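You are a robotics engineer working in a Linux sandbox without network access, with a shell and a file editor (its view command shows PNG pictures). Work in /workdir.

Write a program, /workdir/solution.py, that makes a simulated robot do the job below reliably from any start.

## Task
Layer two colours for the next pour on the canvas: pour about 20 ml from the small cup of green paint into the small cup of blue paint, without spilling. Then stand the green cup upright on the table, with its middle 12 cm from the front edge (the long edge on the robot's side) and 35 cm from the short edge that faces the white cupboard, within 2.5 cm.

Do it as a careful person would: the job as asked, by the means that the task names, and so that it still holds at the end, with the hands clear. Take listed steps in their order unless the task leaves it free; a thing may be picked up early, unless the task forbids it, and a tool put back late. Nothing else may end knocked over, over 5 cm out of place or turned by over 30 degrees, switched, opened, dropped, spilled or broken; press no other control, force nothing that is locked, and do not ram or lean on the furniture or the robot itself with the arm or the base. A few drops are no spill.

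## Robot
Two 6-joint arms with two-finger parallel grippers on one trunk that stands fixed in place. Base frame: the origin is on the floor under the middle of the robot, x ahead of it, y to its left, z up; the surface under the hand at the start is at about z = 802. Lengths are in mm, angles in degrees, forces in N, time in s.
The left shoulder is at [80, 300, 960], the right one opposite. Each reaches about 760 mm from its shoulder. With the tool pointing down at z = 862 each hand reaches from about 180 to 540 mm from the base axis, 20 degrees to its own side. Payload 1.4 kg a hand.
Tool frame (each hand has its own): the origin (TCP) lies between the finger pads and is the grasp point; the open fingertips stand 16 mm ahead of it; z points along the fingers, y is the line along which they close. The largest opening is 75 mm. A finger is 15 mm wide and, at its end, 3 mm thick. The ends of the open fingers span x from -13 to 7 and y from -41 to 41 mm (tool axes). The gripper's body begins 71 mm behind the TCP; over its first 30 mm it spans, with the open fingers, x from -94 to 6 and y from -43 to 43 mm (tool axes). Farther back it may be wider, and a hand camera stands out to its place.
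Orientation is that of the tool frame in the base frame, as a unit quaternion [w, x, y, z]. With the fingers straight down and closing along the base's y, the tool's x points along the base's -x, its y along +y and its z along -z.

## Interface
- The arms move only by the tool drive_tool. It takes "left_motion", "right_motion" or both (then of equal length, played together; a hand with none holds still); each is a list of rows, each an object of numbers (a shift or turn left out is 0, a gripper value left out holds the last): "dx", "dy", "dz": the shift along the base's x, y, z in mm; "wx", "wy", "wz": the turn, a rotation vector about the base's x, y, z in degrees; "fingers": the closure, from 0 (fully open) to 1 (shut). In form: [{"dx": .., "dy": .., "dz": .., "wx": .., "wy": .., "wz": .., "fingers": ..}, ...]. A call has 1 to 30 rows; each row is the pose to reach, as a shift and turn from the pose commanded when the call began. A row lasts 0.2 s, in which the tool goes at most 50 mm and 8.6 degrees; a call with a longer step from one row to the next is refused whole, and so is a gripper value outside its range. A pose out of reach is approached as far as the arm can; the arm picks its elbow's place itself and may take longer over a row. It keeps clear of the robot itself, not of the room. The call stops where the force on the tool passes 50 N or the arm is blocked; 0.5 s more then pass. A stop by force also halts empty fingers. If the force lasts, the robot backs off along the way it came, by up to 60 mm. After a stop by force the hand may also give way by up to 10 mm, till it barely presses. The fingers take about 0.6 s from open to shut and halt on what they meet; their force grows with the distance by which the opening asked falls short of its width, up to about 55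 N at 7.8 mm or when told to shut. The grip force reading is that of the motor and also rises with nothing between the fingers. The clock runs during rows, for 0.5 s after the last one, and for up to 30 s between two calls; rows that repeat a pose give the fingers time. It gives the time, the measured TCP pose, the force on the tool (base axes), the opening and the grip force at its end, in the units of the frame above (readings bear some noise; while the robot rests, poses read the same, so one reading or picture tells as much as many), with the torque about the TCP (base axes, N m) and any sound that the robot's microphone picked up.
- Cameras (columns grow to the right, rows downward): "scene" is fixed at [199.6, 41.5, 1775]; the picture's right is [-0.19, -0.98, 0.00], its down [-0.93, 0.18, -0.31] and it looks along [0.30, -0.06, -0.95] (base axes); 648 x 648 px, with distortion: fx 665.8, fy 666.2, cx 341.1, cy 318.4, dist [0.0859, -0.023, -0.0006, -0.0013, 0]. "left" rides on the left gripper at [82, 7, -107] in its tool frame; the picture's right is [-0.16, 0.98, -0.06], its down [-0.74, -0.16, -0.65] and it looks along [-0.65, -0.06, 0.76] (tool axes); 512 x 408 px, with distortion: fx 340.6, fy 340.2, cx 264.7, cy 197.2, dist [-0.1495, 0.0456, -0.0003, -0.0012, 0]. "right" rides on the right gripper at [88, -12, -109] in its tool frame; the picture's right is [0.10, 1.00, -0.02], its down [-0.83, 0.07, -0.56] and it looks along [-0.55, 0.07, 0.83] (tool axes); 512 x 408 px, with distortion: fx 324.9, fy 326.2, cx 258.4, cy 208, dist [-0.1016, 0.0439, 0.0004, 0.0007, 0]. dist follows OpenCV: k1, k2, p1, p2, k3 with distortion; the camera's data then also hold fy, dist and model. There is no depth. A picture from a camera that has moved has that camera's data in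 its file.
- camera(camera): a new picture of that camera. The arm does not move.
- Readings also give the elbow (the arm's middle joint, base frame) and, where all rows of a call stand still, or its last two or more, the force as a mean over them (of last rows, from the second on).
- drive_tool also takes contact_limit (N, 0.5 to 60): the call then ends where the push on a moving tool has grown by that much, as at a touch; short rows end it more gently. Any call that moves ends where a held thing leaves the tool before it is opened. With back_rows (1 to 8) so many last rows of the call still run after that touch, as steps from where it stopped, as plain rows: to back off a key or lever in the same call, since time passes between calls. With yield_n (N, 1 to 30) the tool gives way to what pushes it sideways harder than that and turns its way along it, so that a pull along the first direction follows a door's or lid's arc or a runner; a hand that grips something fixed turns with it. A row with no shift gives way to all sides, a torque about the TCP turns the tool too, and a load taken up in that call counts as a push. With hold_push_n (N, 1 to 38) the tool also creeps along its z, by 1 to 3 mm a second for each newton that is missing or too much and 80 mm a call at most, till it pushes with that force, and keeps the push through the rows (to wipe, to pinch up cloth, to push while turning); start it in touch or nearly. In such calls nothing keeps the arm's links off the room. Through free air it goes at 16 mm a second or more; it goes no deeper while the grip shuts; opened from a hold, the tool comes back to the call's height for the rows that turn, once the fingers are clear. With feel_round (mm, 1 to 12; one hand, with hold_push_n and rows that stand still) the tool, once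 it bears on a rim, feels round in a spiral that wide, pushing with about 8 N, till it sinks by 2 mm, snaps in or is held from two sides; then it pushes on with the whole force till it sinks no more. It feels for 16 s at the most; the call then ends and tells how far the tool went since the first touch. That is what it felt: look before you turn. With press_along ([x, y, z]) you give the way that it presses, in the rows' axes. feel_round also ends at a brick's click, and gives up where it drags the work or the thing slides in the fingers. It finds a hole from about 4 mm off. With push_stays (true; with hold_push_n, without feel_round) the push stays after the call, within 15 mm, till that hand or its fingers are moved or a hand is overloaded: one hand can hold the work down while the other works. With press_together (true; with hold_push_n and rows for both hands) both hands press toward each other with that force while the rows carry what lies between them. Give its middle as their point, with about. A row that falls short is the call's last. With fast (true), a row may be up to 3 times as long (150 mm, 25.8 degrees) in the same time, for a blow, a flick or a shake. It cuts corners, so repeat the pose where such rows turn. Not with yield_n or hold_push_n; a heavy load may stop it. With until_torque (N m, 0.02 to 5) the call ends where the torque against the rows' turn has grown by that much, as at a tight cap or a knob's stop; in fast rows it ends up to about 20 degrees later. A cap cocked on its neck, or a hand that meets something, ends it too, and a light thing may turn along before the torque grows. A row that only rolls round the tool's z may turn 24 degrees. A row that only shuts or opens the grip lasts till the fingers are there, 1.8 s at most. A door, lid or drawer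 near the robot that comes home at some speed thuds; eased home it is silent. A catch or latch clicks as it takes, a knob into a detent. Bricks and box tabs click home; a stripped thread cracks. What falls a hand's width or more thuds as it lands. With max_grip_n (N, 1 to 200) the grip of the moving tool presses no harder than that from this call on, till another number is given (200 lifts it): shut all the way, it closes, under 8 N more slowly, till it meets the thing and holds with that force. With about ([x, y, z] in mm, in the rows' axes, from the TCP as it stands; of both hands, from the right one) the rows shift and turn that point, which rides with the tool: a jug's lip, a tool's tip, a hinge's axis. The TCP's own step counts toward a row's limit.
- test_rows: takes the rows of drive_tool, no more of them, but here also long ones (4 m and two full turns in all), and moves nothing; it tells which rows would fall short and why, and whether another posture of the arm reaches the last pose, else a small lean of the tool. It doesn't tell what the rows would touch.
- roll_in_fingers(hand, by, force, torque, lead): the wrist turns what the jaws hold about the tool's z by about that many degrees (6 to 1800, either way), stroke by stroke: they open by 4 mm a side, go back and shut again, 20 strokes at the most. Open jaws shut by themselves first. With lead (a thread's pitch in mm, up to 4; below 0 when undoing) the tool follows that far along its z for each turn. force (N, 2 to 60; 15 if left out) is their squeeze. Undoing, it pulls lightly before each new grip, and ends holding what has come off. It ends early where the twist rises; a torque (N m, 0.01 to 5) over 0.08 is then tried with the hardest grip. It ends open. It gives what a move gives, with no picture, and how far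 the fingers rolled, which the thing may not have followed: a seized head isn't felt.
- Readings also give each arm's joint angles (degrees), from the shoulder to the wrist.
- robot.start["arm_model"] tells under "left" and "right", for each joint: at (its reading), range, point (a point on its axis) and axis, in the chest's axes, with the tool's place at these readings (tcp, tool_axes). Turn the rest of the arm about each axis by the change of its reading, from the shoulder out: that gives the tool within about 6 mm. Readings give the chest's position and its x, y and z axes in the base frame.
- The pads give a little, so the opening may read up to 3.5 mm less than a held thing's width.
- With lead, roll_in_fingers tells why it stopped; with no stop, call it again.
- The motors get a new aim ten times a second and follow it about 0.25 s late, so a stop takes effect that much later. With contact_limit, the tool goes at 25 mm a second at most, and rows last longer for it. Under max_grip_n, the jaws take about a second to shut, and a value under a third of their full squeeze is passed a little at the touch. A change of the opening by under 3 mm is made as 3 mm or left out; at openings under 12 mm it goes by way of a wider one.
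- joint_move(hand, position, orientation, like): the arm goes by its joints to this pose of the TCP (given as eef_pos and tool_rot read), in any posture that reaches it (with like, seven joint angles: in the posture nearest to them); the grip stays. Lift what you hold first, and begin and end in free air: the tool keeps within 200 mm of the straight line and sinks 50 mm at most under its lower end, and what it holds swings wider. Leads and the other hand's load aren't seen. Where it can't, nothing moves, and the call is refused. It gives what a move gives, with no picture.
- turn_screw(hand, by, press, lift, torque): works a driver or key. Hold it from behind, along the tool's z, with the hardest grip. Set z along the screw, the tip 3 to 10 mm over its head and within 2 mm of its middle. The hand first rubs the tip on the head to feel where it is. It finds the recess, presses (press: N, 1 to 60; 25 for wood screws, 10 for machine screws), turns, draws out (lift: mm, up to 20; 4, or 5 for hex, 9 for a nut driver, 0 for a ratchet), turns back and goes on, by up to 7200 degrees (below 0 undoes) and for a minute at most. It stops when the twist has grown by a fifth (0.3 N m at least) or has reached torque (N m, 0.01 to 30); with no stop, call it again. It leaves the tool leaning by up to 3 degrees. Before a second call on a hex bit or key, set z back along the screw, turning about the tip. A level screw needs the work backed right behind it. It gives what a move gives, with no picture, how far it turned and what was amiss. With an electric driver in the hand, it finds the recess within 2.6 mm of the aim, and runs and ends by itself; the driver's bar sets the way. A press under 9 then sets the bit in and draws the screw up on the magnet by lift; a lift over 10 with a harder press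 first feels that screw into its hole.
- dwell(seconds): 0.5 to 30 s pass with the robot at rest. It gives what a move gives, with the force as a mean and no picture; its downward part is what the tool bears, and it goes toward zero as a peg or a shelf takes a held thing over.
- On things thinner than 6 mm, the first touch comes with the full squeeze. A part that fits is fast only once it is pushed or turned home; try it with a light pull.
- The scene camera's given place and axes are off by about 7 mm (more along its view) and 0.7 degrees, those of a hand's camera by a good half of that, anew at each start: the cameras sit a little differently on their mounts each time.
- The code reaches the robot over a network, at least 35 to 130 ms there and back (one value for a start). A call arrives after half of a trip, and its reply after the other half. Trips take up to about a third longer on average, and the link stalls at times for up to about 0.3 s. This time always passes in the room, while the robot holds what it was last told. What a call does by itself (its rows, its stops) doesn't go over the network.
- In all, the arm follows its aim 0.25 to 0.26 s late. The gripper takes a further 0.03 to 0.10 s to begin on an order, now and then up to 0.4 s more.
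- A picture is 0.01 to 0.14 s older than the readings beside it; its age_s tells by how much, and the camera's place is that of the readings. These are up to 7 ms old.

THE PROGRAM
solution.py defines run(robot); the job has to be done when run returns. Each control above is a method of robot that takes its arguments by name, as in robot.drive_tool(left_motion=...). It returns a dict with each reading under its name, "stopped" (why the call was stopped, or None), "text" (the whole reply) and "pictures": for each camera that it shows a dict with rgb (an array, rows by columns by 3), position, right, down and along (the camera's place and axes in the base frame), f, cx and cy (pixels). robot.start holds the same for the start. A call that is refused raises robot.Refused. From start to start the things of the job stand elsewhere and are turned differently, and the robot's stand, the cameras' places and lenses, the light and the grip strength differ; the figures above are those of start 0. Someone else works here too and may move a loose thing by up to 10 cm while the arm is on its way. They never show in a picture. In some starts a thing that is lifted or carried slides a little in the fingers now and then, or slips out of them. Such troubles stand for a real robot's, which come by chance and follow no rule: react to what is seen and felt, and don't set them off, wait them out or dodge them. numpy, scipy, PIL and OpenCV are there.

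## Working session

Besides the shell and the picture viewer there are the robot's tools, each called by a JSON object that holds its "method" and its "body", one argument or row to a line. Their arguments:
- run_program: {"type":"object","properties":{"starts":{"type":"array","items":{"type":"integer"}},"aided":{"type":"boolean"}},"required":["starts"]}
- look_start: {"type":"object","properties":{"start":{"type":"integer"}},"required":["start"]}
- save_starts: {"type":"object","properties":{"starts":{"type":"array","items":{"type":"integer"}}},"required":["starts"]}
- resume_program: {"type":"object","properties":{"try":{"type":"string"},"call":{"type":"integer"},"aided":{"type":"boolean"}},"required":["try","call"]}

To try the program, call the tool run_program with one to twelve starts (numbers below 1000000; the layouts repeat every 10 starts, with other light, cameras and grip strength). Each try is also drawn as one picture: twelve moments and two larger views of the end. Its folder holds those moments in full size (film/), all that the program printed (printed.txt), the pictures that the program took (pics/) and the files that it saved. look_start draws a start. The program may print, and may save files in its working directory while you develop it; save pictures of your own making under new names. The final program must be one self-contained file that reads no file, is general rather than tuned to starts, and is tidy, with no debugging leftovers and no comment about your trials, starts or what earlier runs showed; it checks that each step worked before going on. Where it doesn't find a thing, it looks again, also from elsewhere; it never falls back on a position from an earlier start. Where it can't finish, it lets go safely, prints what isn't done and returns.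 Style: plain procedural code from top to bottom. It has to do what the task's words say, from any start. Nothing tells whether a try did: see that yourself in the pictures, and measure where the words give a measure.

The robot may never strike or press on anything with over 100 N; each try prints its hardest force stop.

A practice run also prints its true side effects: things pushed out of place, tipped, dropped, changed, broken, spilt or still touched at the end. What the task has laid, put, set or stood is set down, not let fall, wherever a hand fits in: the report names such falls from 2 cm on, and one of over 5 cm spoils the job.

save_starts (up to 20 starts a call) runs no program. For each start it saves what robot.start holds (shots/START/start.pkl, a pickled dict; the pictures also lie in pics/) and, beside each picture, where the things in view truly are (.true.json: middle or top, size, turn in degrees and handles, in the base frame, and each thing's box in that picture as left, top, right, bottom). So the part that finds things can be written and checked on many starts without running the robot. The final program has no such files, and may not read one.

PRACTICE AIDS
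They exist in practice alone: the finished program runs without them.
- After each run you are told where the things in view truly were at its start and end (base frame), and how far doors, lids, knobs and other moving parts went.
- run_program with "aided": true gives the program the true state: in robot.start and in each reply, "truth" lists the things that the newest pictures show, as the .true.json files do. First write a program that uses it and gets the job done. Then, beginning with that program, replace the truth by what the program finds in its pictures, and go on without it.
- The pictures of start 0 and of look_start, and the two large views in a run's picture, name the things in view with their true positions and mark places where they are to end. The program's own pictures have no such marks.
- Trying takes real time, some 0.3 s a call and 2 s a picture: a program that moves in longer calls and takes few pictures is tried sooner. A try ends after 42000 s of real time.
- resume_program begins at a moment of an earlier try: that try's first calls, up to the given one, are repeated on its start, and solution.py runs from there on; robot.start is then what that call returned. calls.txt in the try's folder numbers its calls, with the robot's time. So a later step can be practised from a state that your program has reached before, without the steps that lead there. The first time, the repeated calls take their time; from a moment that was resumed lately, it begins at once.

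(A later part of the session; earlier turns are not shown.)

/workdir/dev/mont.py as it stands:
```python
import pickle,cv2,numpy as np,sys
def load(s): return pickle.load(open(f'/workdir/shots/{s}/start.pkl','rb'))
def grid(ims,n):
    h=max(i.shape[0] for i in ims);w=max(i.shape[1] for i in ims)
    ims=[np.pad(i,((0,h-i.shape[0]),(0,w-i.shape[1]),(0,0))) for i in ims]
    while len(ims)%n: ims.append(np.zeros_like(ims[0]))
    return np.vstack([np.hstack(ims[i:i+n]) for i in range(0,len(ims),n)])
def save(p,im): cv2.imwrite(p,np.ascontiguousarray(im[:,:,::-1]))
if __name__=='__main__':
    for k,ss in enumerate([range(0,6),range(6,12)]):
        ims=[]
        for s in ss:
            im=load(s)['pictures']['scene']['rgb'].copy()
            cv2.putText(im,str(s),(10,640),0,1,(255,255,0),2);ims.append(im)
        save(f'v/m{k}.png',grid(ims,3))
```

View /workdir/v/c.png

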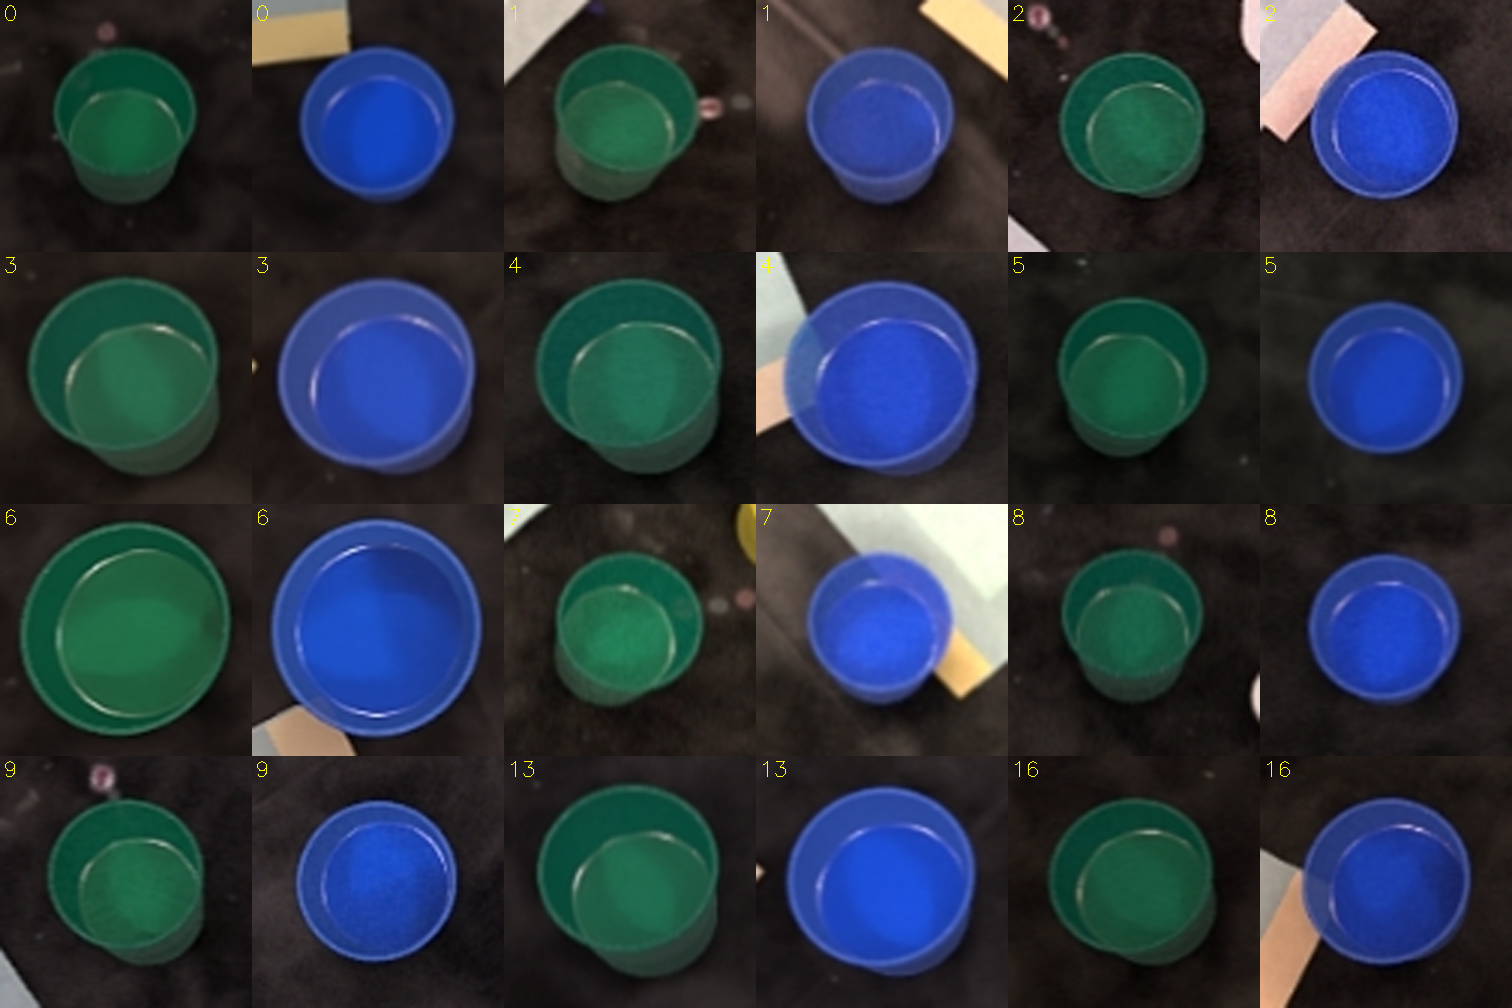

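```bash
cd /workdir; cat > dev/lib0.py <<'E'
import numpy as np, cv2, pickle
from scipy.spatial.transform import Rotation as Rot
from scipy.optimize import least_squares

def rot(v): return Rot.from_rotvec(np.radians(v)).as_matrix()
def rotvec(R): return np.degrees(Rot.from_matrix(R).as_rotvec())
def pose(r,h):
    w,x,y,z=r[h+'_tool_rot']
    return np.array(r[h+'_eef_pos'],float),Rot.from_quat([x,y,z,w]).as_matrix()
def quat(R):
    x,y,z,w=Rot.from_matrix(R).as_quat();return [float(w),float(x),float(y),float(z)]
DOWN=np.diag([-1.,1,-1])
def tool(az,pitch,roll=0):
    return rot([0,0,az])@rot([0,pitch-90,0])@DOWN@rot([0,0,roll])
def fk(start,h,q):
    m=start['arm_model'][h];R=np.eye(3);t=np.zeros(3);pts=[]
    for a,p,ax,qi in zip(m['at'],m['point'],m['axis'],q):
        p=np.array(p);pts.append(R@p+t)
        Ri=rot(np.array(ax)*(qi-a));t=t+R@(p-Ri@p);R=R@Ri
    c=np.array(start['chest position'])
    return R@m['tcp']+t+c,R@np.array(m['tool_axes']).T,np.array(pts)+c
def ik(start,h,p,R,q0=None):
    m=start['arm_model'][h];idx=[0,1,3,4,5,6];rg=np.array(m['range'])[idx]
    q0=np.array(m['at'] if q0 is None else q0)[idx]
    def f(x):
        pp,RR,_=fk(start,h,np.insert(x,2,0));return np.r_[pp-p,3*rotvec(RR@R.T)]
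    s=least_squares(f,np.clip(q0,rg[:,0]+.1,rg[:,1]-.1),bounds=(rg[:,0],rg[:,1]),max_nfev=60)
    return np.insert(s.x,2,0),np.linalg.norm(s.fun)
def row(d,w,f=None):
    r=dict(zip(['dx','dy','dz','wx','wy','wz'],map(float,np.r_[d,w])))
    if f is not None:r['fingers']=float(f)
    return r
S={}
LOG=[]
def note(tag,r):
    S['r']=r;LOG.append((tag,r));return r
def move(robot,h,p,R,f=None,step=35,turn=7,**kw):
    p0,R0=pose(S['r'],h);d=np.array(p,float)-p0;w=rotvec(R@R0.T)
    n=int(max(np.linalg.norm(d)/step,np.linalg.norm(w)/turn))+1
    k=-(-n//28);n=-(-n//k)
    for j in range(k):
        rows=[row(d/k*i/n,w/k*i/n,f) for i in range(1,n+1)]
        r=robot.drive_tool(**{h+'_motion':rows+rows[-1:]},**kw);S['r']=r
        if r['stopped']: print('STOP',r['stopped']);break
    return r
def show(tag,h,p=None,R=None):
    r=S['r'];p1,R1=pose(r,h)
    print(tag,'t',r['t'],'p',p1,'' if p is None else f'err {np.round(p1-p,1)} {np.round(rotvec(R1@R.T),1)}','q',r[h+'_joint angles'],'F',r[h+'_ft_force'],'gap',r[h+'_finger_gap'],r[h+'_gripper_force'])
def go(robot,h,p,R,tag='',f=None,fix=1,**kw):
    move(robot,h,p,R,f,**kw)
    for i in range(fix): move(robot,h,p,R,f)
    show(tag,h,p,R)
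def snap(robot,tag,*cams):
    for c in cams:
        r=robot.camera(camera=c);LOG.append((tag,c,r,{k:v for k,v in S['r'].items() if k!='pictures'}))
def dump(): pickle.dump(LOG,open('log.pkl','wb'))
def thing(r,n):
    t=r['truth']
    if isinstance(t,dict): t=t.get('things',t)
    return [x for x in t if x['name']==n][0]
E
cat > dev/e1.py <<'E'
def run(robot):
    S['r']=robot.start
    print(type(robot.start['truth']),str(robot.start['truth'])[:600])
    B=np.array(thing(robot.start,'blue paint cup')['centre']);z0=B[2]-26
    r=move(robot,'left',[400,280,960],tool(0,90));print(r.keys(),r['text'],r['pictures'].keys())
    r=robot.camera(camera='left');print(r.keys(),r['text'])
    az=np.degrees(np.arctan2(B[1]-300,B[0]-60))
    for i,(pit,dz,back) in enumerate([(90,150,0),(90,90,0),(115,90,0),(125,100,-20),(60,90,30),(45,70,70),(45,50,70)]):
        u=rot([0,0,az])[:,0]
        go(robot,'left',np.r_[B[:2],z0+dz]-back*u,tool(az,pit),f'L{i}');snap(robot,f'L{i}','left','scene')
    go(robot,'left',[400,120,930],tool(-20,45),'up')
    go(robot,'left',[450,60,930],tool(0,60),'up')
    go(robot,'right',[400,-200,960],tool(45,80),'R')
    go(robot,'right',[400,-110,960],tool(90,40),'R');snap(robot,'R','right','scene')
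    go(robot,'left',[450,60,930],tool(-90,90),'up',f=0);snap(robot,'R2','right','scene','left')
    go(robot,'left',[450,60,930],tool(-90,90),'up',f=1);snap(robot,'R3','right','left')
    print(robot.test_rows(left_motion=[row([400,0,0],[0,0,0])]))
    dump()
E
cat dev/lib0.py dev/e1.py > solution.py
python3 - <<'E'
import sys;sys.path.insert(0,'dev')
from lib0 import *
d=pickle.load(open('shots/0/start.pkl','rb'))
print(fk(d,'left',d['left_joint angles'])[:2],pose(d,'left'))
for p,R in [([400,-110,960],tool(90,40)),([400,-200,960],tool(45,80))]: print(ik(d,'right',np.array(p),R))
for pit in [20,25,30,35,40,45,50,60,70,80,90,100,110,120]:
    o=[]
    for roll in [0,45,90,115]:
        lo,hi=300,800
        while hi-lo>2:
            m=(lo+hi)/2
            if ik(d,'left',np.array([60+m,300,845]),tool(0,pit,roll))[1]<.5: lo=m
            else: hi=m
        o.append(round(lo))
    print(pit,o)
E
```

```text
(array([398.10822714, 297.23789736, 886.5422336 ]), array([[-0.99989183,  0.00886712,  0.00869167],
       [ 0.00885089,  0.99989732, -0.00707997],
       [-0.00879723, -0.00697007, -0.99998303]])) (array([397.7, 297.5, 886.3]), array([[-0.99995   ,  0.00801773,  0.0059758 ],
       [ 0.00798173,  0.99995   , -0.0060238 ],
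       [-0.0060238 , -0.0059758 , -0.999964  ]]))
(array([ 14.9613153 ,  13.5758519 ,   0.        , 100.54581065,
        48.7900113 ,  42.26424471, -67.43085082]), np.float64(2.4900370564119096e-12))
(array([ 17.46604824,  18.42026993,   0.        ,  86.69819393,
        66.00685281,  85.39732898, -27.17756041]), np.float64(5.64513999690188e-13))
20 [747, 751, 759, 765]
25 [734, 739, 751, 759]
30 [720, 728, 743, 751]
35 [704, 712, 732, 741]
40 [687, 695, 716, 730]
45 [667, 677, 702, 716]
50 [648, 657, 685, 700]
60 [605, 616, 646, 663]
70 [562, 573, 605, 624]
80 [519, 530, 562, 581]
90 [476, 488, 519, 538]
100 [429, 441, 468, 484]
110 [374, 384, 405, 419]
120 [320, 325, 339, 347]
```

{"method": "run_program", "body": {
  "starts": [0],
  "aided": true
}}

```text
start 0: the program ran to its end; ended at 38 s after 50 calls; force stops 0; side effects: none; picture: runs/002_start0/film.png
truly, at the start (base frame, mm): green paint cup middle [702.0, -57.0, 828.0], turned -149.0 degrees; blue paint cup middle [481.0, 63.0, 828.0], turned -93.0 degrees; painting table middle [803.0, 292.0, 402.0], turned -96.0 degrees; sponge middle [528.0, -430.0, 818.0]; scale tare button middle [592.0, -370.0, 821.0], slid to -0.0 (shut 0.0, open 2.0); scale middle [622.0, -273.0, 811.0], turned -49.0 degrees; spray bottle trigger middle [687.0, -465.0, 969.0], turned to -0.0 degrees (shut 0.0, open 20.0); water spray bottle middle [697.0, -492.0, 907.0], turned -69.0 degrees; orange pot lid middle [754.0, -381.0, 844.0], turned to -0.0 degrees (shut 0.0, open 130.0); orange-lidded pot middle [755.0, -380.0, 822.0], turned -47.0 degrees; clear mixing cup middle [831.0, -316.0, 828.0], turned -99.0 degrees; clear mixing cup middle [828.0, -219.0, 828.0], turned -98.0 degrees
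truly, at the end (base frame, mm): green paint cup middle [702.0, -57.0, 828.0], turned -149.0 degrees; blue paint cup middle [481.0, 63.0, 828.0], turned -93.0 degrees; painting table middle [803.0, 292.0, 402.0], turned -96.0 degrees; scale middle [622.0, -273.0, 811.0], turned -49.0 degrees; scale tare button middle [592.0, -370.0, 821.0], slid to -0.0 (shut 0.0, open 2.0); sponge middle [528.0, -430.0, 818.0]; yellow-tipped stir stick middle [822.0, -30.0, 851.0], turned 134.0 degrees; yellow paint cup middle [839.0, -47.0, 828.0], turned -94.0 degrees
truly, parts that move: scale tare button slides from 0 (shut) to 2 (open) mm: -0 at the start, -0 to -0 on the way, -0 at the end; spray bottle trigger turns from 0 (shut) to 20 (open) degrees: -0 at the start, -0 to -0 on the way, -0 at the end; orange pot lid turns from 0 (shut) to 130 (open) degrees: -0 at the start, -0 to -0 on the way, -0 at the end
 err [ 0.8  1.1 -0.2] [-0.   0.   0.5] q [30.0, -1.5, 0.0, 126.8, 10.2, 97.4, 7.5] F [-2.0, 3.2, -3.3] gap 75.1 0.0
up t 23.6 p [449.3  59.5 928.6] err [-0.7 -0.5 -1.4] [0.3 0.1 0.3] q [35.0, 27.0, 0.0, 84.4, 43.7, 107.0, 31.5] F [-2.6, 3.6, -2.0] gap 75.1 0.0
R t 26.9 p [ 399.5 -200.6  960.3] err [-0.5 -0.6  0.3] [-0.1  0.  -0. ] q [17.4, 18.4, 0.0, 86.7, 66.1, 85.4, -27.2] F [-0.6, -0.2, -1.8] gap 75.1 0.2
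R t 30.6 p [ 400.6 -109.2  961. ] err [0.6 0.8 1. ] [ 0.4 -0.2  0.4] q [14.9, 13.8, 0.0, 100.2, 49.1, 41.8, -68.0] F [0.5, 0.8, 1.6] gap 75.1 0.1
up t 35.3 p [474.2  43.9 930.9] err [ 24.2 -16.1   0.9] [-4.4 -6.6  0.2] q [36.0, 53.3, 0.0, 37.9, 80.8, 90.4, -53.7] F [-2.5, 1.8, -2.5] gap 75.1 0.0
up t 37.9 p [462.9  50.9 919.3] err [ 12.9  -9.1 -10.7] [-2.5 -4.   0.1] q [36.2, 52.7, 0.0, 41.8, 80.9, 90.3, -53.9] F [7.1, -3.2, -1.3] gap 0.0 42.4
{'stopped': None, 'text': 'left hand would fall short: row 1 (row 1: joint 4 at its end (1 is at the shoulder); short by 397.0 mm and 0.0 degrees; no clear posture reaches the last pose from here)', 'left hand would fall short': 'row 1 (row 1: joint 4 at its end (1 is at the shoulder); short by 397.0 mm and 0.0 degrees; no clear posture reaches the last pose from here)', 'truth': [{'name': 'green paint cup', 'centre': [702.0, -57.0, 828.0], 'size': [70.0, 70.0, 52.0], 'yaw': -149.0, 'tilt': 0, 'foot_top_z': [802.0, 854.0]}, {'name': 'blue paint cup', 'centre': [481.0, 63.0, 828.0], 'size': [70.0, 70.0, 52.0], 'yaw': -93.0, 'tilt': 0, 'foot_top_z': [802.0, 854.0]}, {'name': 'painting table', 'centre': [803.0, 292.0, 402.0], 'size': [1700.0, 1000.0, 800.0], 'yaw': -96.0, 'tilt': 0, 'foot_top_z': [2.0, 802.0]}, {'name': 'scale', 'centre': [622.0, -273.0, 811.0], 'size': [170.0, 220.0, 18.0], 'yaw': -49.0, 'tilt': 0, 'foot_top_z': [802.0, 820.0]}, {'name': 'scale tare button', 'centre': [592.0, -370.0, 821.0], 'handles': [[592.0, -370.0, 822.0]], 'moves': 'slides', 'axis': [0.0, 0.0, -1.0], 'now': -0.0, 'shut_open': [0.0, 2.0]}, {'name': 'sponge', 'centre': [528.0, -430.0, 818.0], 'corners': [[582.0, -430.0, 805.0], [508.0, -380.0, 805.0], [474.0, -430.0, 819.0], [548.0, -480.0, 831.0]], 'top_z': 834.0}, {'name': 'yellow-tipped stir stick',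 'centre': [822.0, -30.0, 851.0], 'size': [129.0, 21.0, 2.0], 'yaw': 134.0, 'tilt': 43, 'foot_top_z': [806.0, 896.0]}, {'name': 'yellow paint cup', 'centre': [839.0, -47.0, 828.0], 'size': [70.0, 70.0, 52.0], 'yaw': -94.0, 'tilt': 0, 'foot_top_z': [802.0, 854.0]}], 'pictures': {}}
```

```bash
cd /workdir; ls runs/002_start0 runs/002_start0/pics | head -40; cut -c1-400 runs/002_start0/printed.txt | head -70; head -5 runs/002_start0/calls.txt | cut -c1-200
cat > dev/vl.py <<'E'
import sys;sys.path.insert(0,'dev')
from mont import *
import glob
def log(n): return pickle.load(open(glob.glob(f'/workdir/runs/{int(n):03d}_*/log.pkl')[0],'rb'))
if __name__=='__main__':
    L=log(sys.argv[1]);cams=sys.argv[2].split(',');ims=[]
    tags=sys.argv[4].split(',') if len(sys.argv)>4 else None
    for tag,c,r,_ in L:
        if c in cams and (tags is None or tag in tags):
            im=r['pictures'][c]['rgb'].copy();cv2.putText(im,tag+c,(3,20),0,.7,(255,255,0),2);ims.append(im)
    save('v/l.png',grid(ims,int(sys.argv[3])))
E
python3 dev/vl.py 2 left,right 4
```

```text
runs/002_start0:
calls.txt
film
film.png
log.pkl
pics
printed.txt
solution.py

runs/002_start0/pics:
000_left.json
000_left.png
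000_right.json
000_right.png
000_scene.json
000_scene.png
002_left.json
002_left.png
005_left.json
005_left.png
006_scene.json
006_scene.png
009_left.json
009_left.png
010_scene.json
010_scene.png
013_left.json
013_left.png
014_scene.json
014_scene.png
017_left.json
017_left.png
018_scene.json
018_scene.png
021_left.json
021_left.png
022_scene.json
022_scene.png
025_left.json
025_left.png
<class 'list'> [{'name': 'green paint cup', 'centre': [702.0, -57.0, 828.0], 'size': [70.0, 70.0, 52.0], 'yaw': -149.0, 'tilt': 0, 'foot_top_z': [802.0, 854.0]}, {'name': 'blue paint cup', 'centre': [481.0, 63.0, 828.0], 'size': [70.0, 70.0, 52.0], 'yaw': -93.0, 'tilt': 0, 'foot_top_z': [802.0, 854.0]}, {'name': 'painting table', 'centre': [803.0, 292.0, 402.0], 'size': [1700.0, 1000.0, 800.0], 'y
dict_keys(['stopped', 'text', 't', 'left_eef_pos', 'left_tool_rot', 'left_ft_force', 'left_torque', 'left_finger_gap', 'left_gripper_force', 'left_joint angles', 'left_elbow', 'right_eef_pos', 'right_tool_rot', 'right_ft_force', 'right_torque', 'right_finger_gap', 'right_gripper_force', 'right_joint angles', 'right_elbow', "left joints allow a turn about the tool's z of", 'chest position', 'chest 
left_eef_pos: [399.2, 280.8, 954.2]
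left_tool_rot: [-0.006, 0.003, 1.0, -0.001]
left_ft_force: [-1.3, 0.6, -2.2]
left_torque: [-0.06, -0.04, -0.01]
left_finger_gap: 75.1
left_gripper_force: 0.1
left_joint angles: [2.9, 25.6, 0.0, 79.0, 76.0, 89.8, 2.4]
left_elbow: [193.8, 293.1, 1198.1]
right_eef_pos: [397.3, -301.0, 884.2]
right_tool_rot: [0.001, 0.0, 1.0, 0.003]
right_ft_force: [0.0, -0.8, 0.5]
right_torque: [0.0, 0.0, -0.01]
right_finger_gap: 75.1
right_gripper_force: 0.1
right_joint angles: [-0.3, 26.7, 0.0, 93.4, 59.7, 89.7, -0.3]
right_elbow: [199.1, -300.9, 1195.9]
left joints allow a turn about the tool's z of: [120.0, -120.0]
chest position: [0.1, 0.0, 960.0]
chest axes: [[1.0, 0.0, 0.0], [0.0, 1.0, 0.0], [0.0, 0.0, 1.0]] dict_keys([])
dict_keys(['stopped', 'text', 'taken', 'truth', 'pictures']) taken
L0 t 4.0 p [474.5 140.5 956.4] err [-6.5 77.5  4.4] [-3.5 -7.  12.2] q [20.7, 45.5, 0.0, 45.5, 81.1, 90.0, 3.6] F [-3.4, 1.3, -4.0] gap 75.1 0.1
L1 t 6.1 p [472.8 123.5 939.9] err [-8.2 60.5 47.9] [-3.  -5.9  9.5] q [22.9, 48.6, 0.0, 43.9, 81.0, 90.0, 3.0] F [-12.9, 6.7, -7.0] gap 75.1 0.1
L2 t 8.0 p [471.5 123.  937.8] err [-9.5 60.  45.8] [-13.3 -28.2   9.3] q [22.9, 48.7, 0.0, 44.2, 81.0, 90.0, 3.0] F [-10.0, 4.0, -5.0] gap 75.1 0.1
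L3 t 10.0 p [471.4 121.6 934.7] err [-27.   68.4  32.7] [-17.3 -37.1   8.7] q [23.2, 49.2, 0.0, 44.0, 80.9, 90.2, 2.9] F [-8.1, 3.9, -4.6] gap 75.1 0.1
L4 t 13.1 p [453.3  75.9 892.6] err [-1.6 -1.8  0.6] [ 0.2  0.2 -0.3] q [29.7, 25.0, 0.0, 96.4, 28.9, 90.1, -0.1] F [3.4, -1.6, -1.1] gap 75.1 0.1
L5 t 15.9 p [419.9  98.  871.5] err [-0.1  0.7 -0.5] [-0.1 -0.1 -0. ] q [29.3, 10.6, 0.0, 128.9, -4.6, 89.9, 0.0] F [1.4, -1.3, -2.7] gap 75.1 0.0
L6 t 18.2 p [419.2  97.2 850.5] err [-0.8 -0.1 -1.5] [ 0.1  0.2 -0.1] q [29.4, 13.8, 0.0, 130.6, -9.2, 90.0, 0.0] F [0.5, -0.1, 1.4] gap 75.1 0.1
up t 20.9 p [400.8 121.1 929.8] err [ 0.8  1.1 -0.2] [-0.   0.   0.5] q [30.0, -1.5, 0.0, 126.8, 10.2, 97.4, 7.5] F [-2.0, 3.2, -3.3] gap 75.1 0.0
up t 23.6 p [449.3  59.5 928.6] err [-0.7 -0.5 -1.4] [0.3 0.1 0.3] q [35.0, 27.0, 0.0, 84.4, 43.7, 107.0, 31.5] F [-2.6, 3.6, -2.0] gap 75.1 0.0
R t 26.9 p [ 399.5 -200.6  960.3] err [-0.5 -0.6  0.3] [-0.1  0.  -0. ] q [17.4, 18.4, 0.0, 86.7, 66.1, 85.4, -27.2] F [-0.6, -0.2, -1.8] gap 75.1 0.2
R t 30.6 p [ 400.6 -109.2  961. ] err [0.6 0.8 1. ] [ 0.4 -0.2  0.4] q [14.9, 13.8, 0.0, 100.2, 49.1, 41.8, -68.0] F [0.5, 0.8, 1.6] gap 75.1 0.1
up t 35.3 p [474.2  43.9 930.9] err [ 24.2 -16.1   0.9] [-4.4 -6.6  0.2] q [36.0, 53.3, 0.0, 37.9, 80.8, 90.4, -53.7] F [-2.5, 1.8, -2.5] gap 75.1 0.0
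up t 37.9 p [462.9  50.9 919.3] err [ 12.9  -9.1 -10.7] [-2.5 -4.   0.1] q [36.2, 52.7, 0.0, 41.8, 80.9, 90.3, -53.9] F [7.1, -3.2, -1.3] gap 0.0 42.4
{'stopped': None, 'text': 'left hand would fall short: row 1 (row 1: joint 4 at its end (1 is at the shoulder); short by 397.0 mm and 0.0 degrees; no clear posture reaches the last pose from here)', 'left hand would fall short': 'row 1 (row 1: joint 4 at its end (1 is at the shoulder); short by 397.0 mm and 0.0 degrees; no clear posture reaches the last pose from here)', 'truth': [{'name': 'green 
1 1.4 s drive_tool
2 1.5 s camera
3 3.2 s drive_tool
4 4.0 s drive_tool
5 4.1 s camera
```

View /workdir/v/l.png

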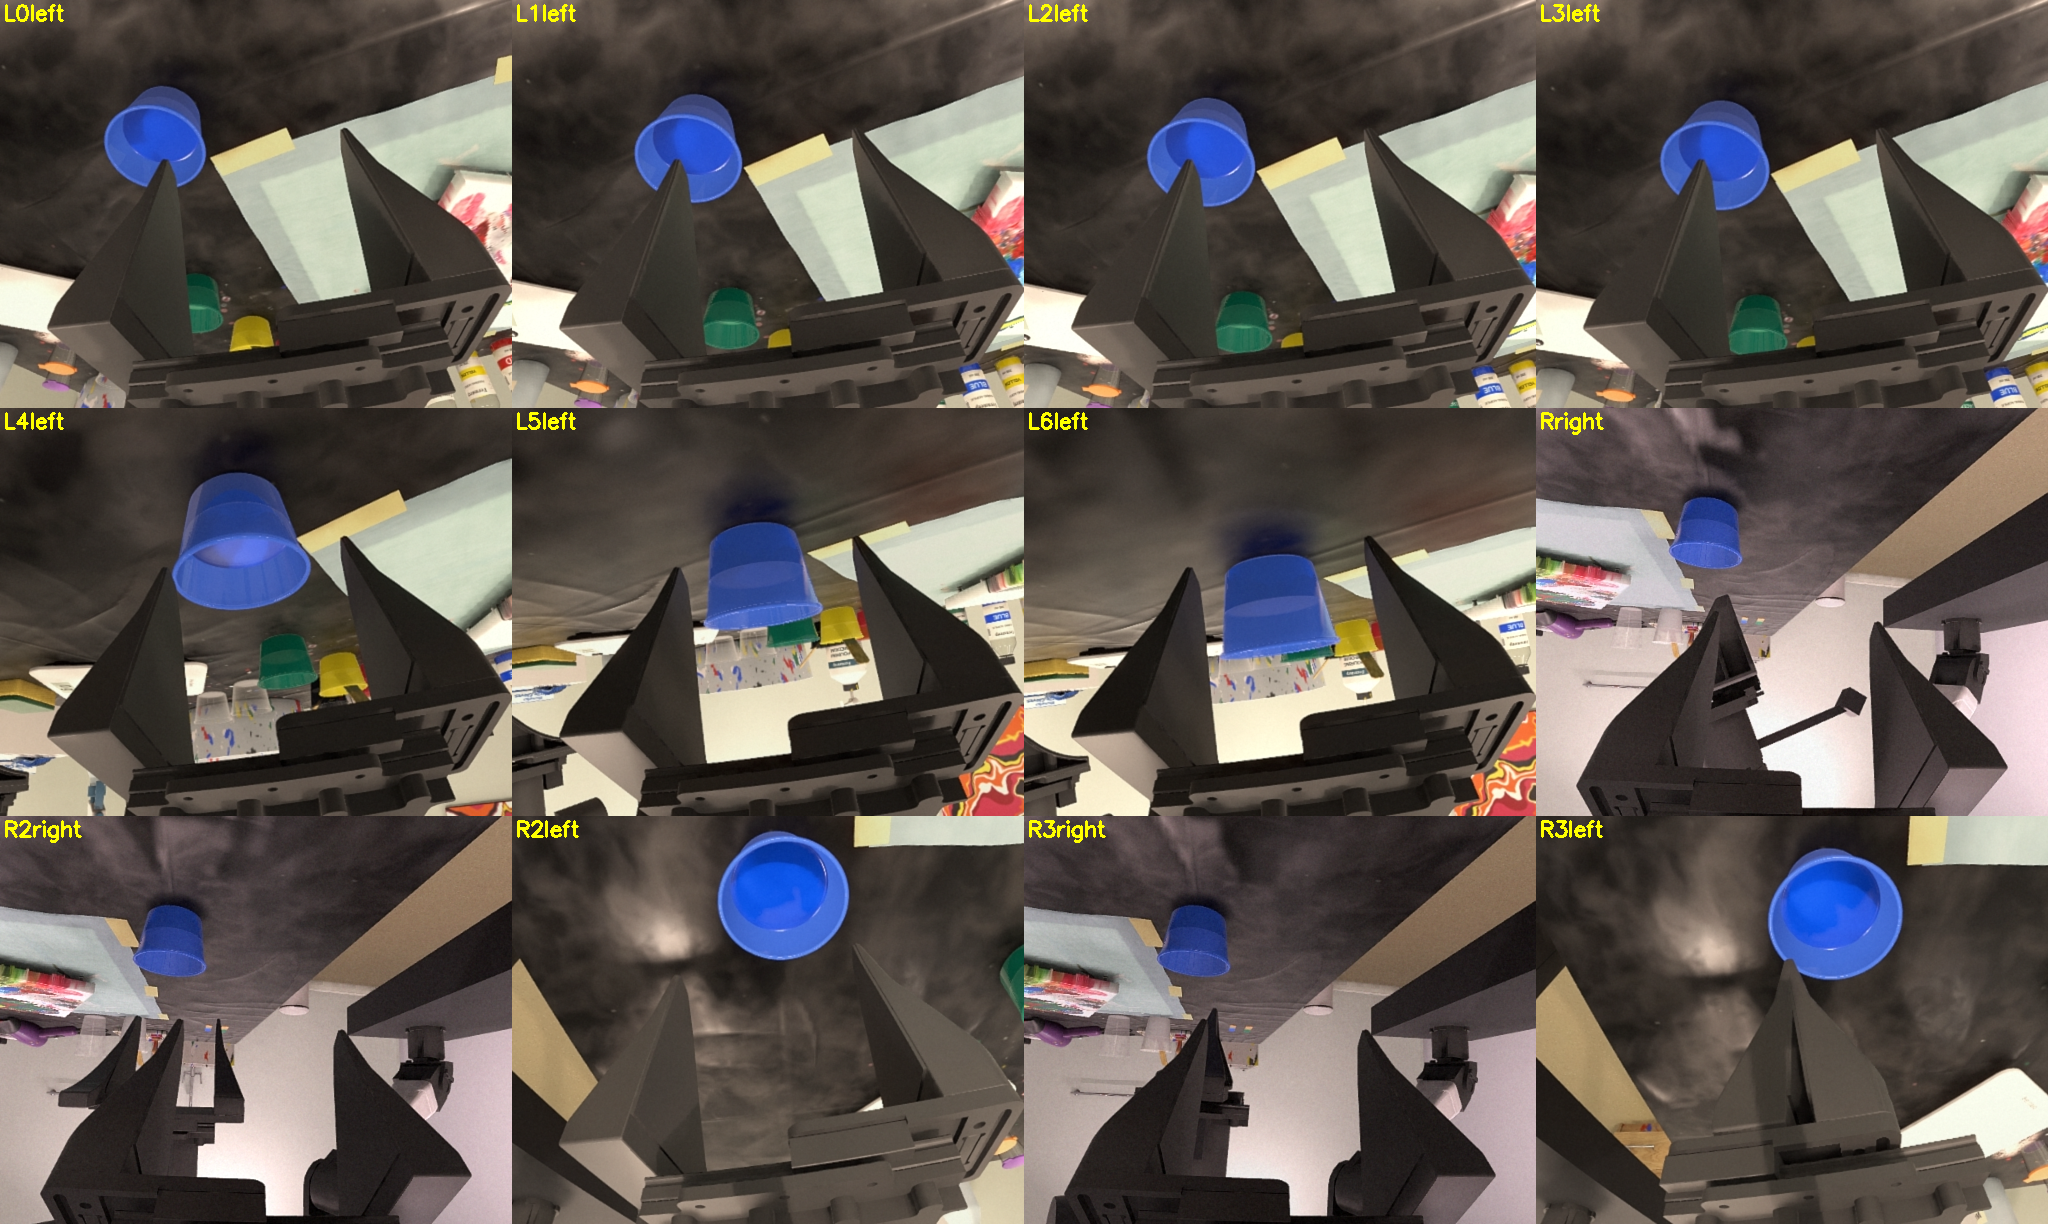

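```bash
cd /workdir; python3 - <<'E'
import sys;sys.path.insert(0,'dev')
from vl import *
L={(t,c):r['pictures'][c] for t,c,r,_ in log(2)}
ims=[]
for k,c in [(('L6','left'),(255,195)),(('L4','left'),(240,135)),(('R2','left'),(270,85)),(('R','right'),(170,125)),(('R','right'),(250,270)),(('R2','right'),(160,280))]:
    x=cv2.getRectSubPix(L[k]['rgb'],(170,170),c)[::-1,::-1];
    if k[1]=='right' and c[1]>200: x=(255*(x/255.)**.5).astype(np.uint8)
    ims.append(cv2.resize(x,None,fx=3,fy=3,interpolation=cv2.INTER_CUBIC))
save('v/l.png',grid(ims,3))
E
```

```text
(no output)
```

View /workdir/v/l.png

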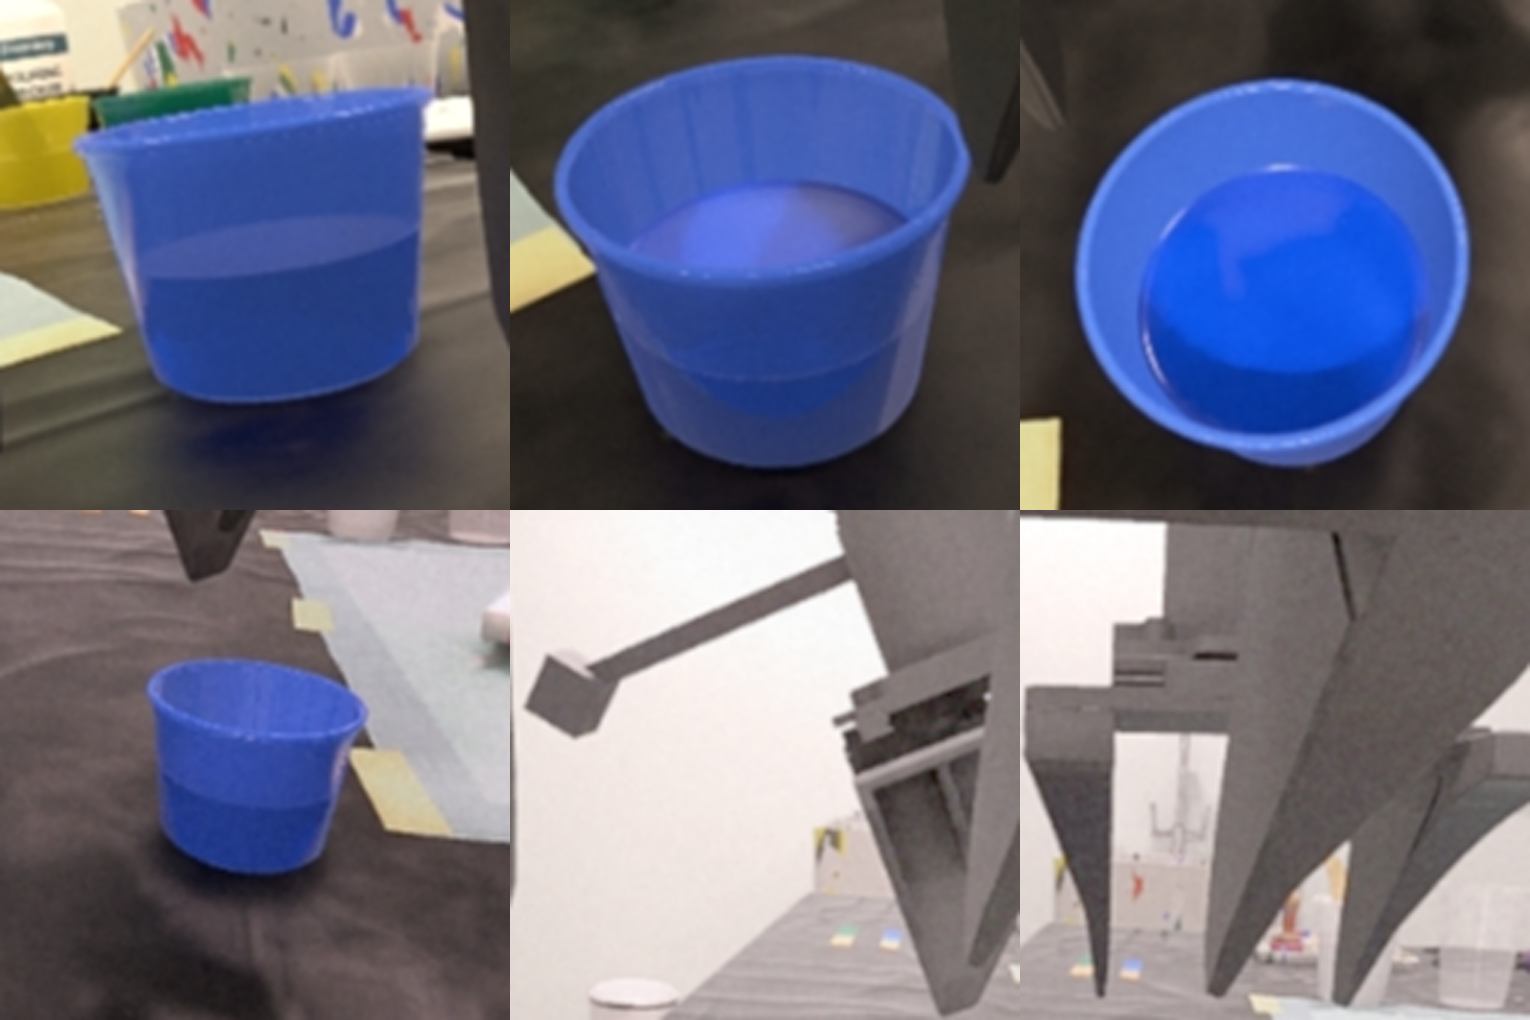

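```bash
cd /workdir; cat > dev/cam0.py <<'E'
import numpy as np, cv2
def axes(pic):
    u,_,vt=np.linalg.svd(np.array([pic['right'],pic['down'],pic['along']],float));return u@vt
def project_cam(pic,c):
    k1,k2,p1,p2,k3=pic.get('dist',np.zeros(5))
    z=np.maximum(c[...,2],1e-3);x,y=c[...,0]/z,c[...,1]/z;r2=np.minimum(x*x+y*y,1.6)
    g=1+r2*(k1+r2*(k2+r2*k3))
    return np.stack([pic['cx']+pic['f']*(x*g+2*p1*x*y+p2*(r2+2*x*x)),pic['cy']+pic.get('fy',pic['f'])*(y*g+p1*(r2+2*y*y)+2*p2*x*y)],-1)
def project(pic,P): return project_cam(pic,(np.asarray(P,float)-pic['position'])@axes(pic).T)
def rays(pic,px):
    K=np.array([[pic['f'],0,pic['cx']],[0,pic.get('fy',pic['f']),pic['cy']],[0,0,1]])
    n=cv2.undistortPoints(np.asarray(px,float).reshape(-1,1,2),K,np.asarray(pic.get('dist',np.zeros(5)),float))[:,0]
    d=np.c_[n,np.ones(len(n))]@axes(pic);return d/np.linalg.norm(d,axis=1)[:,None]
E
cat > dev/shape.py <<'E'
import sys;sys.path.insert(0,'dev')
from vl import *;from cam0 import *;from lib0 import *
from scipy.ndimage import map_coordinates
L={(t,c):r['pictures'][c] for t,c,r,_ in log(2)}
a=np.linspace(0,2*np.pi,180,endpoint=False)
def cup(x,prof):
    R=rot([x[3],x[4],0])
    return np.vstack([np.c_[r*np.cos(a),r*np.sin(a),np.full(len(a),z-26)]@R.T+x[:3] for r,z in prof])
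def contour(p):
    im=p['rgb'].astype(np.float32);s=im[...,2]-np.maximum(im[...,0],im[...,1])
    s=cv2.resize(s,None,fx=4,fy=4,interpolation=cv2.INTER_CUBIC)
    m=cv2.morphologyEx((s>30).astype(np.uint8),cv2.MORPH_OPEN,np.ones((5,5)))
    c=max(cv2.findContours(m,0,1)[0],key=cv2.contourArea)[:,0]
    return (c[::6]+.5)/4-.5
D=np.c_[np.cos(a),np.sin(a)]
def sd(pts,px): return ((pts@D.T)-(px@D.T).max(0)).max(1)
def res1(p,c,x,s):
    return np.minimum(sd(c,project(p,cup(x,[(s[0],0),(s[1],52)]))),sd(c,project(p,cup(x,[(35,s[2]),(35,s[3])]))))
keys=[('L1','left'),('L4','left'),('L5','left'),('L6','left'),('R2','left'),('R3','left'),('R','right')][1:]
C=[contour(L[k]) for k in keys]
def f(v): return np.concatenate([res1(L[k],C[i],v[4+5*i:9+5*i],v[:4]) for i,k in enumerate(keys)])
v0=np.r_[27,33.5,50,52,np.tile([481,63,828,0,0],len(keys))].astype(float)
for i,k in enumerate(keys): v0[4+5*i:7+5*i]=least_squares(lambda x:res1(L[k],C[i],np.r_[x,0,0],v0[:4]),[481,63,828.]).x
s=least_squares(f,v0,loss='soft_l1',f_scale=.5);print(s.x[:4],np.std(s.fun))
ims=[]
for i,k in enumerate(keys):
    x=s.x[4+5*i:9+5*i];print(k,np.round(x-[481,63,828,0,0],1))
for k in [('L6','left'),('L4','left'),('L1','left'),('R','right')]:
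    p=L[k];im=p['rgb'].copy()
    for c in [[481,63,828,0,0],[702,-57,828,0,0],[839,-47,828,0,0]]:
        for q in project(p,cup(np.array(c,float),[(27,0),(35,52)]))[::3]: cv2.circle(im,tuple(map(int,np.round(q))),0,(255,0,0))
    ims.append(im)
save('v/l.png',grid(ims,2))
E
python3 dev/shape.py
```

```text
[25.68375325 33.83989006 47.69938387 50.61168832] 0.7317937713981392
('L4', 'left') [ -2.5 -15.4  19.6  -2.6  -5.2]
('L5', 'left') [ -7.5 -11.6  27.4  -1.8  -4.3]
('L6', 'left') [-10.6 -11.   24.5   0.6  -1. ]
('R2', 'left') [ 11.8 -15.   16.4  -2.4  -5. ]
('R3', 'left') [  9.  -13.7  16.4  -2.4  -5.2]
('R', 'right') [-2.9  4.4 25.7  2.6 -0.8]
```

View /workdir/v/l.png

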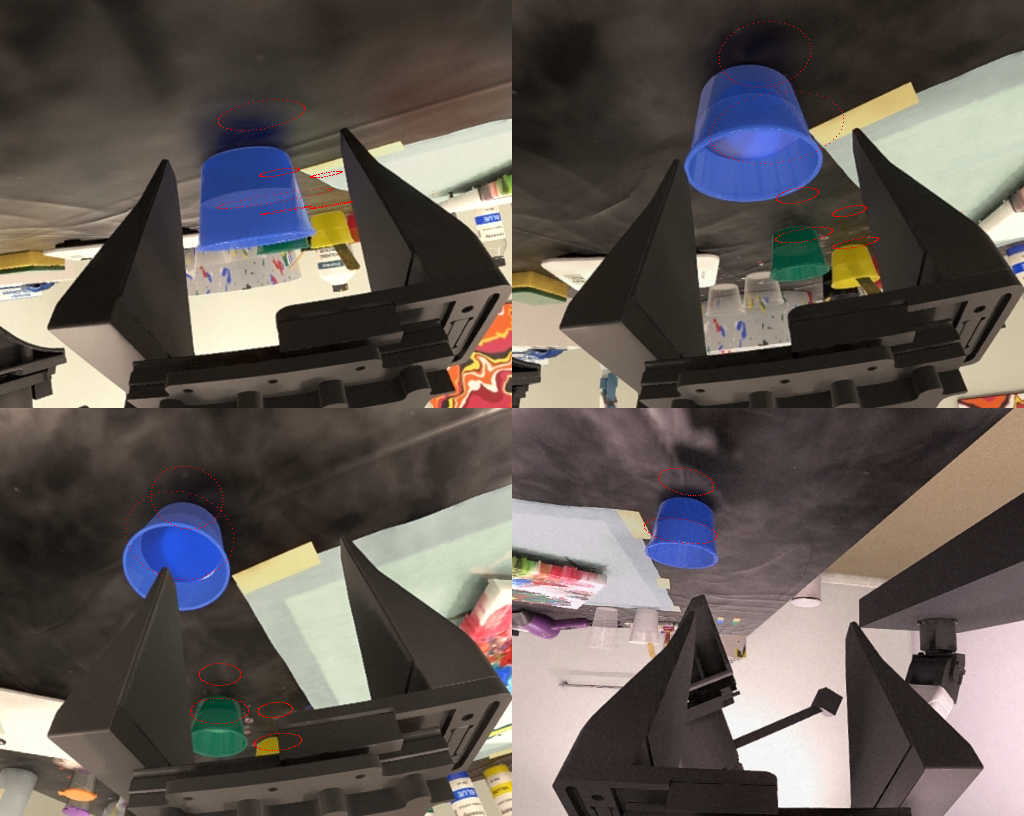

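```bash
cd /workdir; python3 - <<'E'
import sys;sys.path.insert(0,'dev')
from vl import *;from cam0 import *;from lib0 import *
ims=[]
for s in [0,1,3,6]:
  d=load(s)
  for h in ['left','right']:
    p=d['pictures'][h];t,R=pose(d,h);im=(255*(p['rgb']/255.)**.6).astype(np.uint8)
    for y in (-37.5,37.5):
        q=project(p,np.array([[6,y,-71],[6,y,0],[4,y,16],[-4,y,16],[-45,y,-71]])@R.T+t)
        cv2.polylines(im,[np.round(q).astype(np.int32)],False,(255,0,0))
    ims.append(im[80:])
save('v/l.png',grid(ims,4))
E
```

```text
(no output)
```

View /workdir/v/l.png

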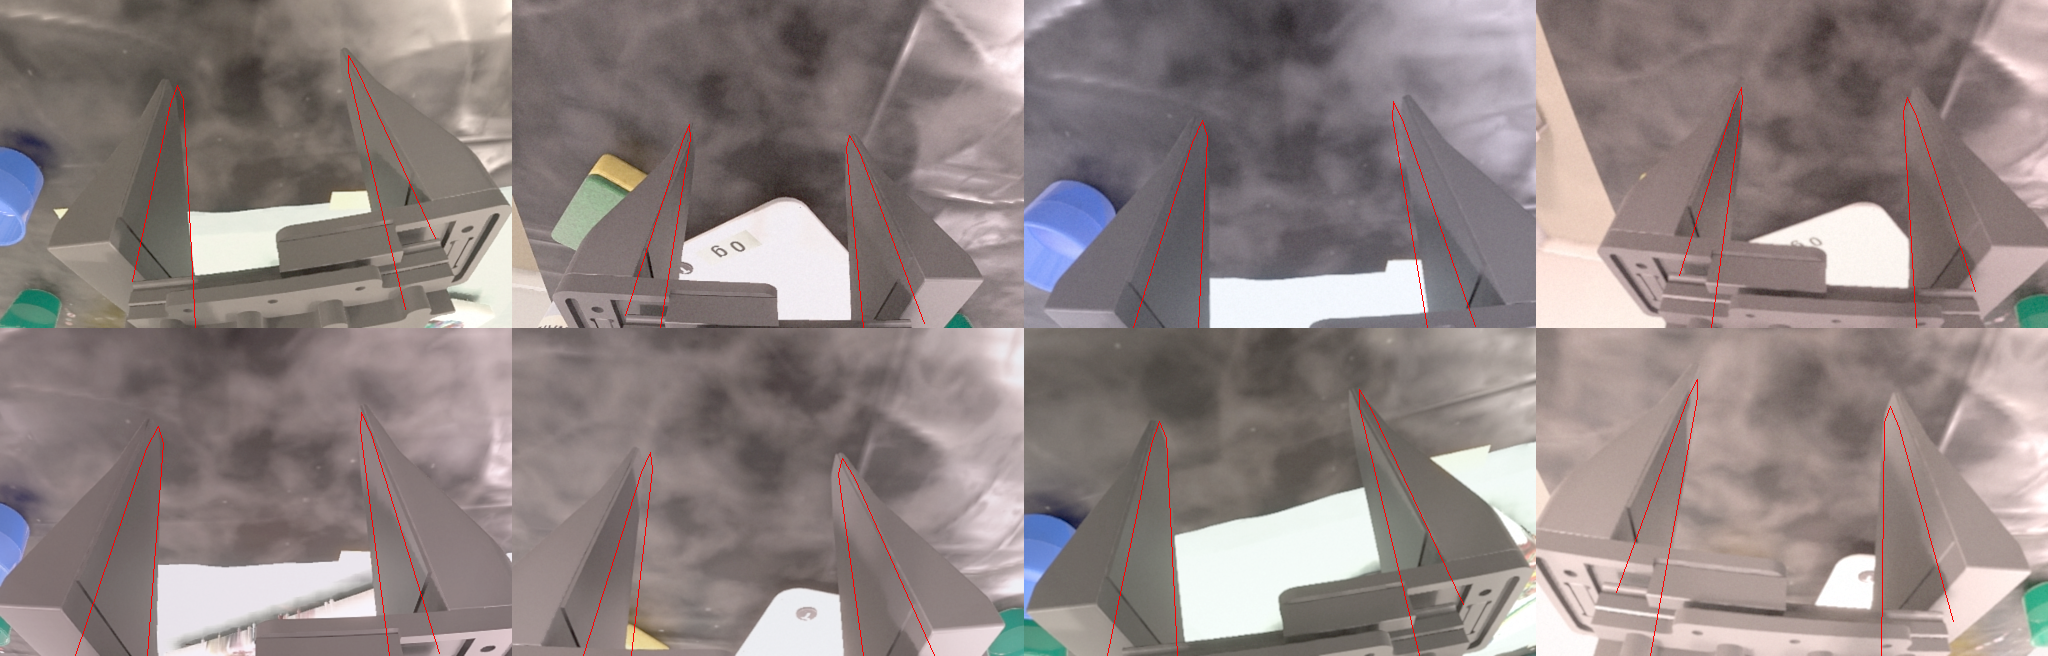

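```bash
cd /workdir; cat > dev/e2.py <<'E'
def run(robot):
    S['r']=st=robot.start
    B=np.array(thing(st,'blue paint cup')['centre']);G=np.array(thing(st,'green paint cup')['centre']);z0=B[2]-26
    rng=np.random.default_rng(int(G[0]))
    for h,sg in [('left',1),('right',-1)]:
        go(robot,h,[400,300*sg,960],tool(0,70),fix=0)
        go(robot,h,[520,300*sg,1080],tool(0,10),fix=0);snap(robot,'tips',h)
        go(robot,h,[520,300*sg,1080],tool(0,10),f=.55,fix=0);snap(robot,'tips2',h)
        n=0
        while n<22:
            C=B if n%2 else G
            az0=np.degrees(np.arctan2(C[1]-300*sg,C[0]-60));az=az0+rng.uniform(-35,35);pit=rng.uniform(35,80)
            R=rot(rot([0,0,az])[:,0]*rng.uniform(-60,60))@tool(az,pit)
            look=R@rot([0,rng.uniform(-42,-20),0])@[0,0,1]
            cam=C-look*rng.uniform(190,330);p=cam-R@[84,0,-106]
            if min(cam[2],p[2]-40*abs(R[2,1]))<z0+110 or p[0]>700 or abs(p[1])>260 or p[1]*sg<-120: continue
            q,e=ik(st,h,p,R)
            if e>.5 or abs(q[4])>78 or q[3]<25 or abs(q[6])>105: continue
            go(robot,h,(pose(S['r'],h)[0]+p)/2+[0,0,25],rot(rotvec(R@pose(S['r'],h)[1].T)/2)@pose(S['r'],h)[1],f=0,fix=0)
            go(robot,h,p,R,f'{h}{n}',f=0,fix=0);snap(robot,f'c{n}',h);n+=1
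        go(robot,h,[400,300*sg,1000],tool(0,70),fix=0)
    for i,(p,R) in enumerate([([400,-350,1050],tool(0,75)),([300,-350,1000],tool(0,90)),([350,-350,1000],tool(-90,85)),([330,-480,1000],tool(70,85))]):
        go(robot,'right',p,R,f'e{i}',fix=0);snap(robot,f'e{i}','right','scene')
    dump()
E
cat dev/lib0.py dev/e2.py > solution.py; echo "
_p=print
def print(*a): open('out.txt','a').write(' '.join(map(str,a))+'\n')" >> solution.py
```

```text
(no output)
```

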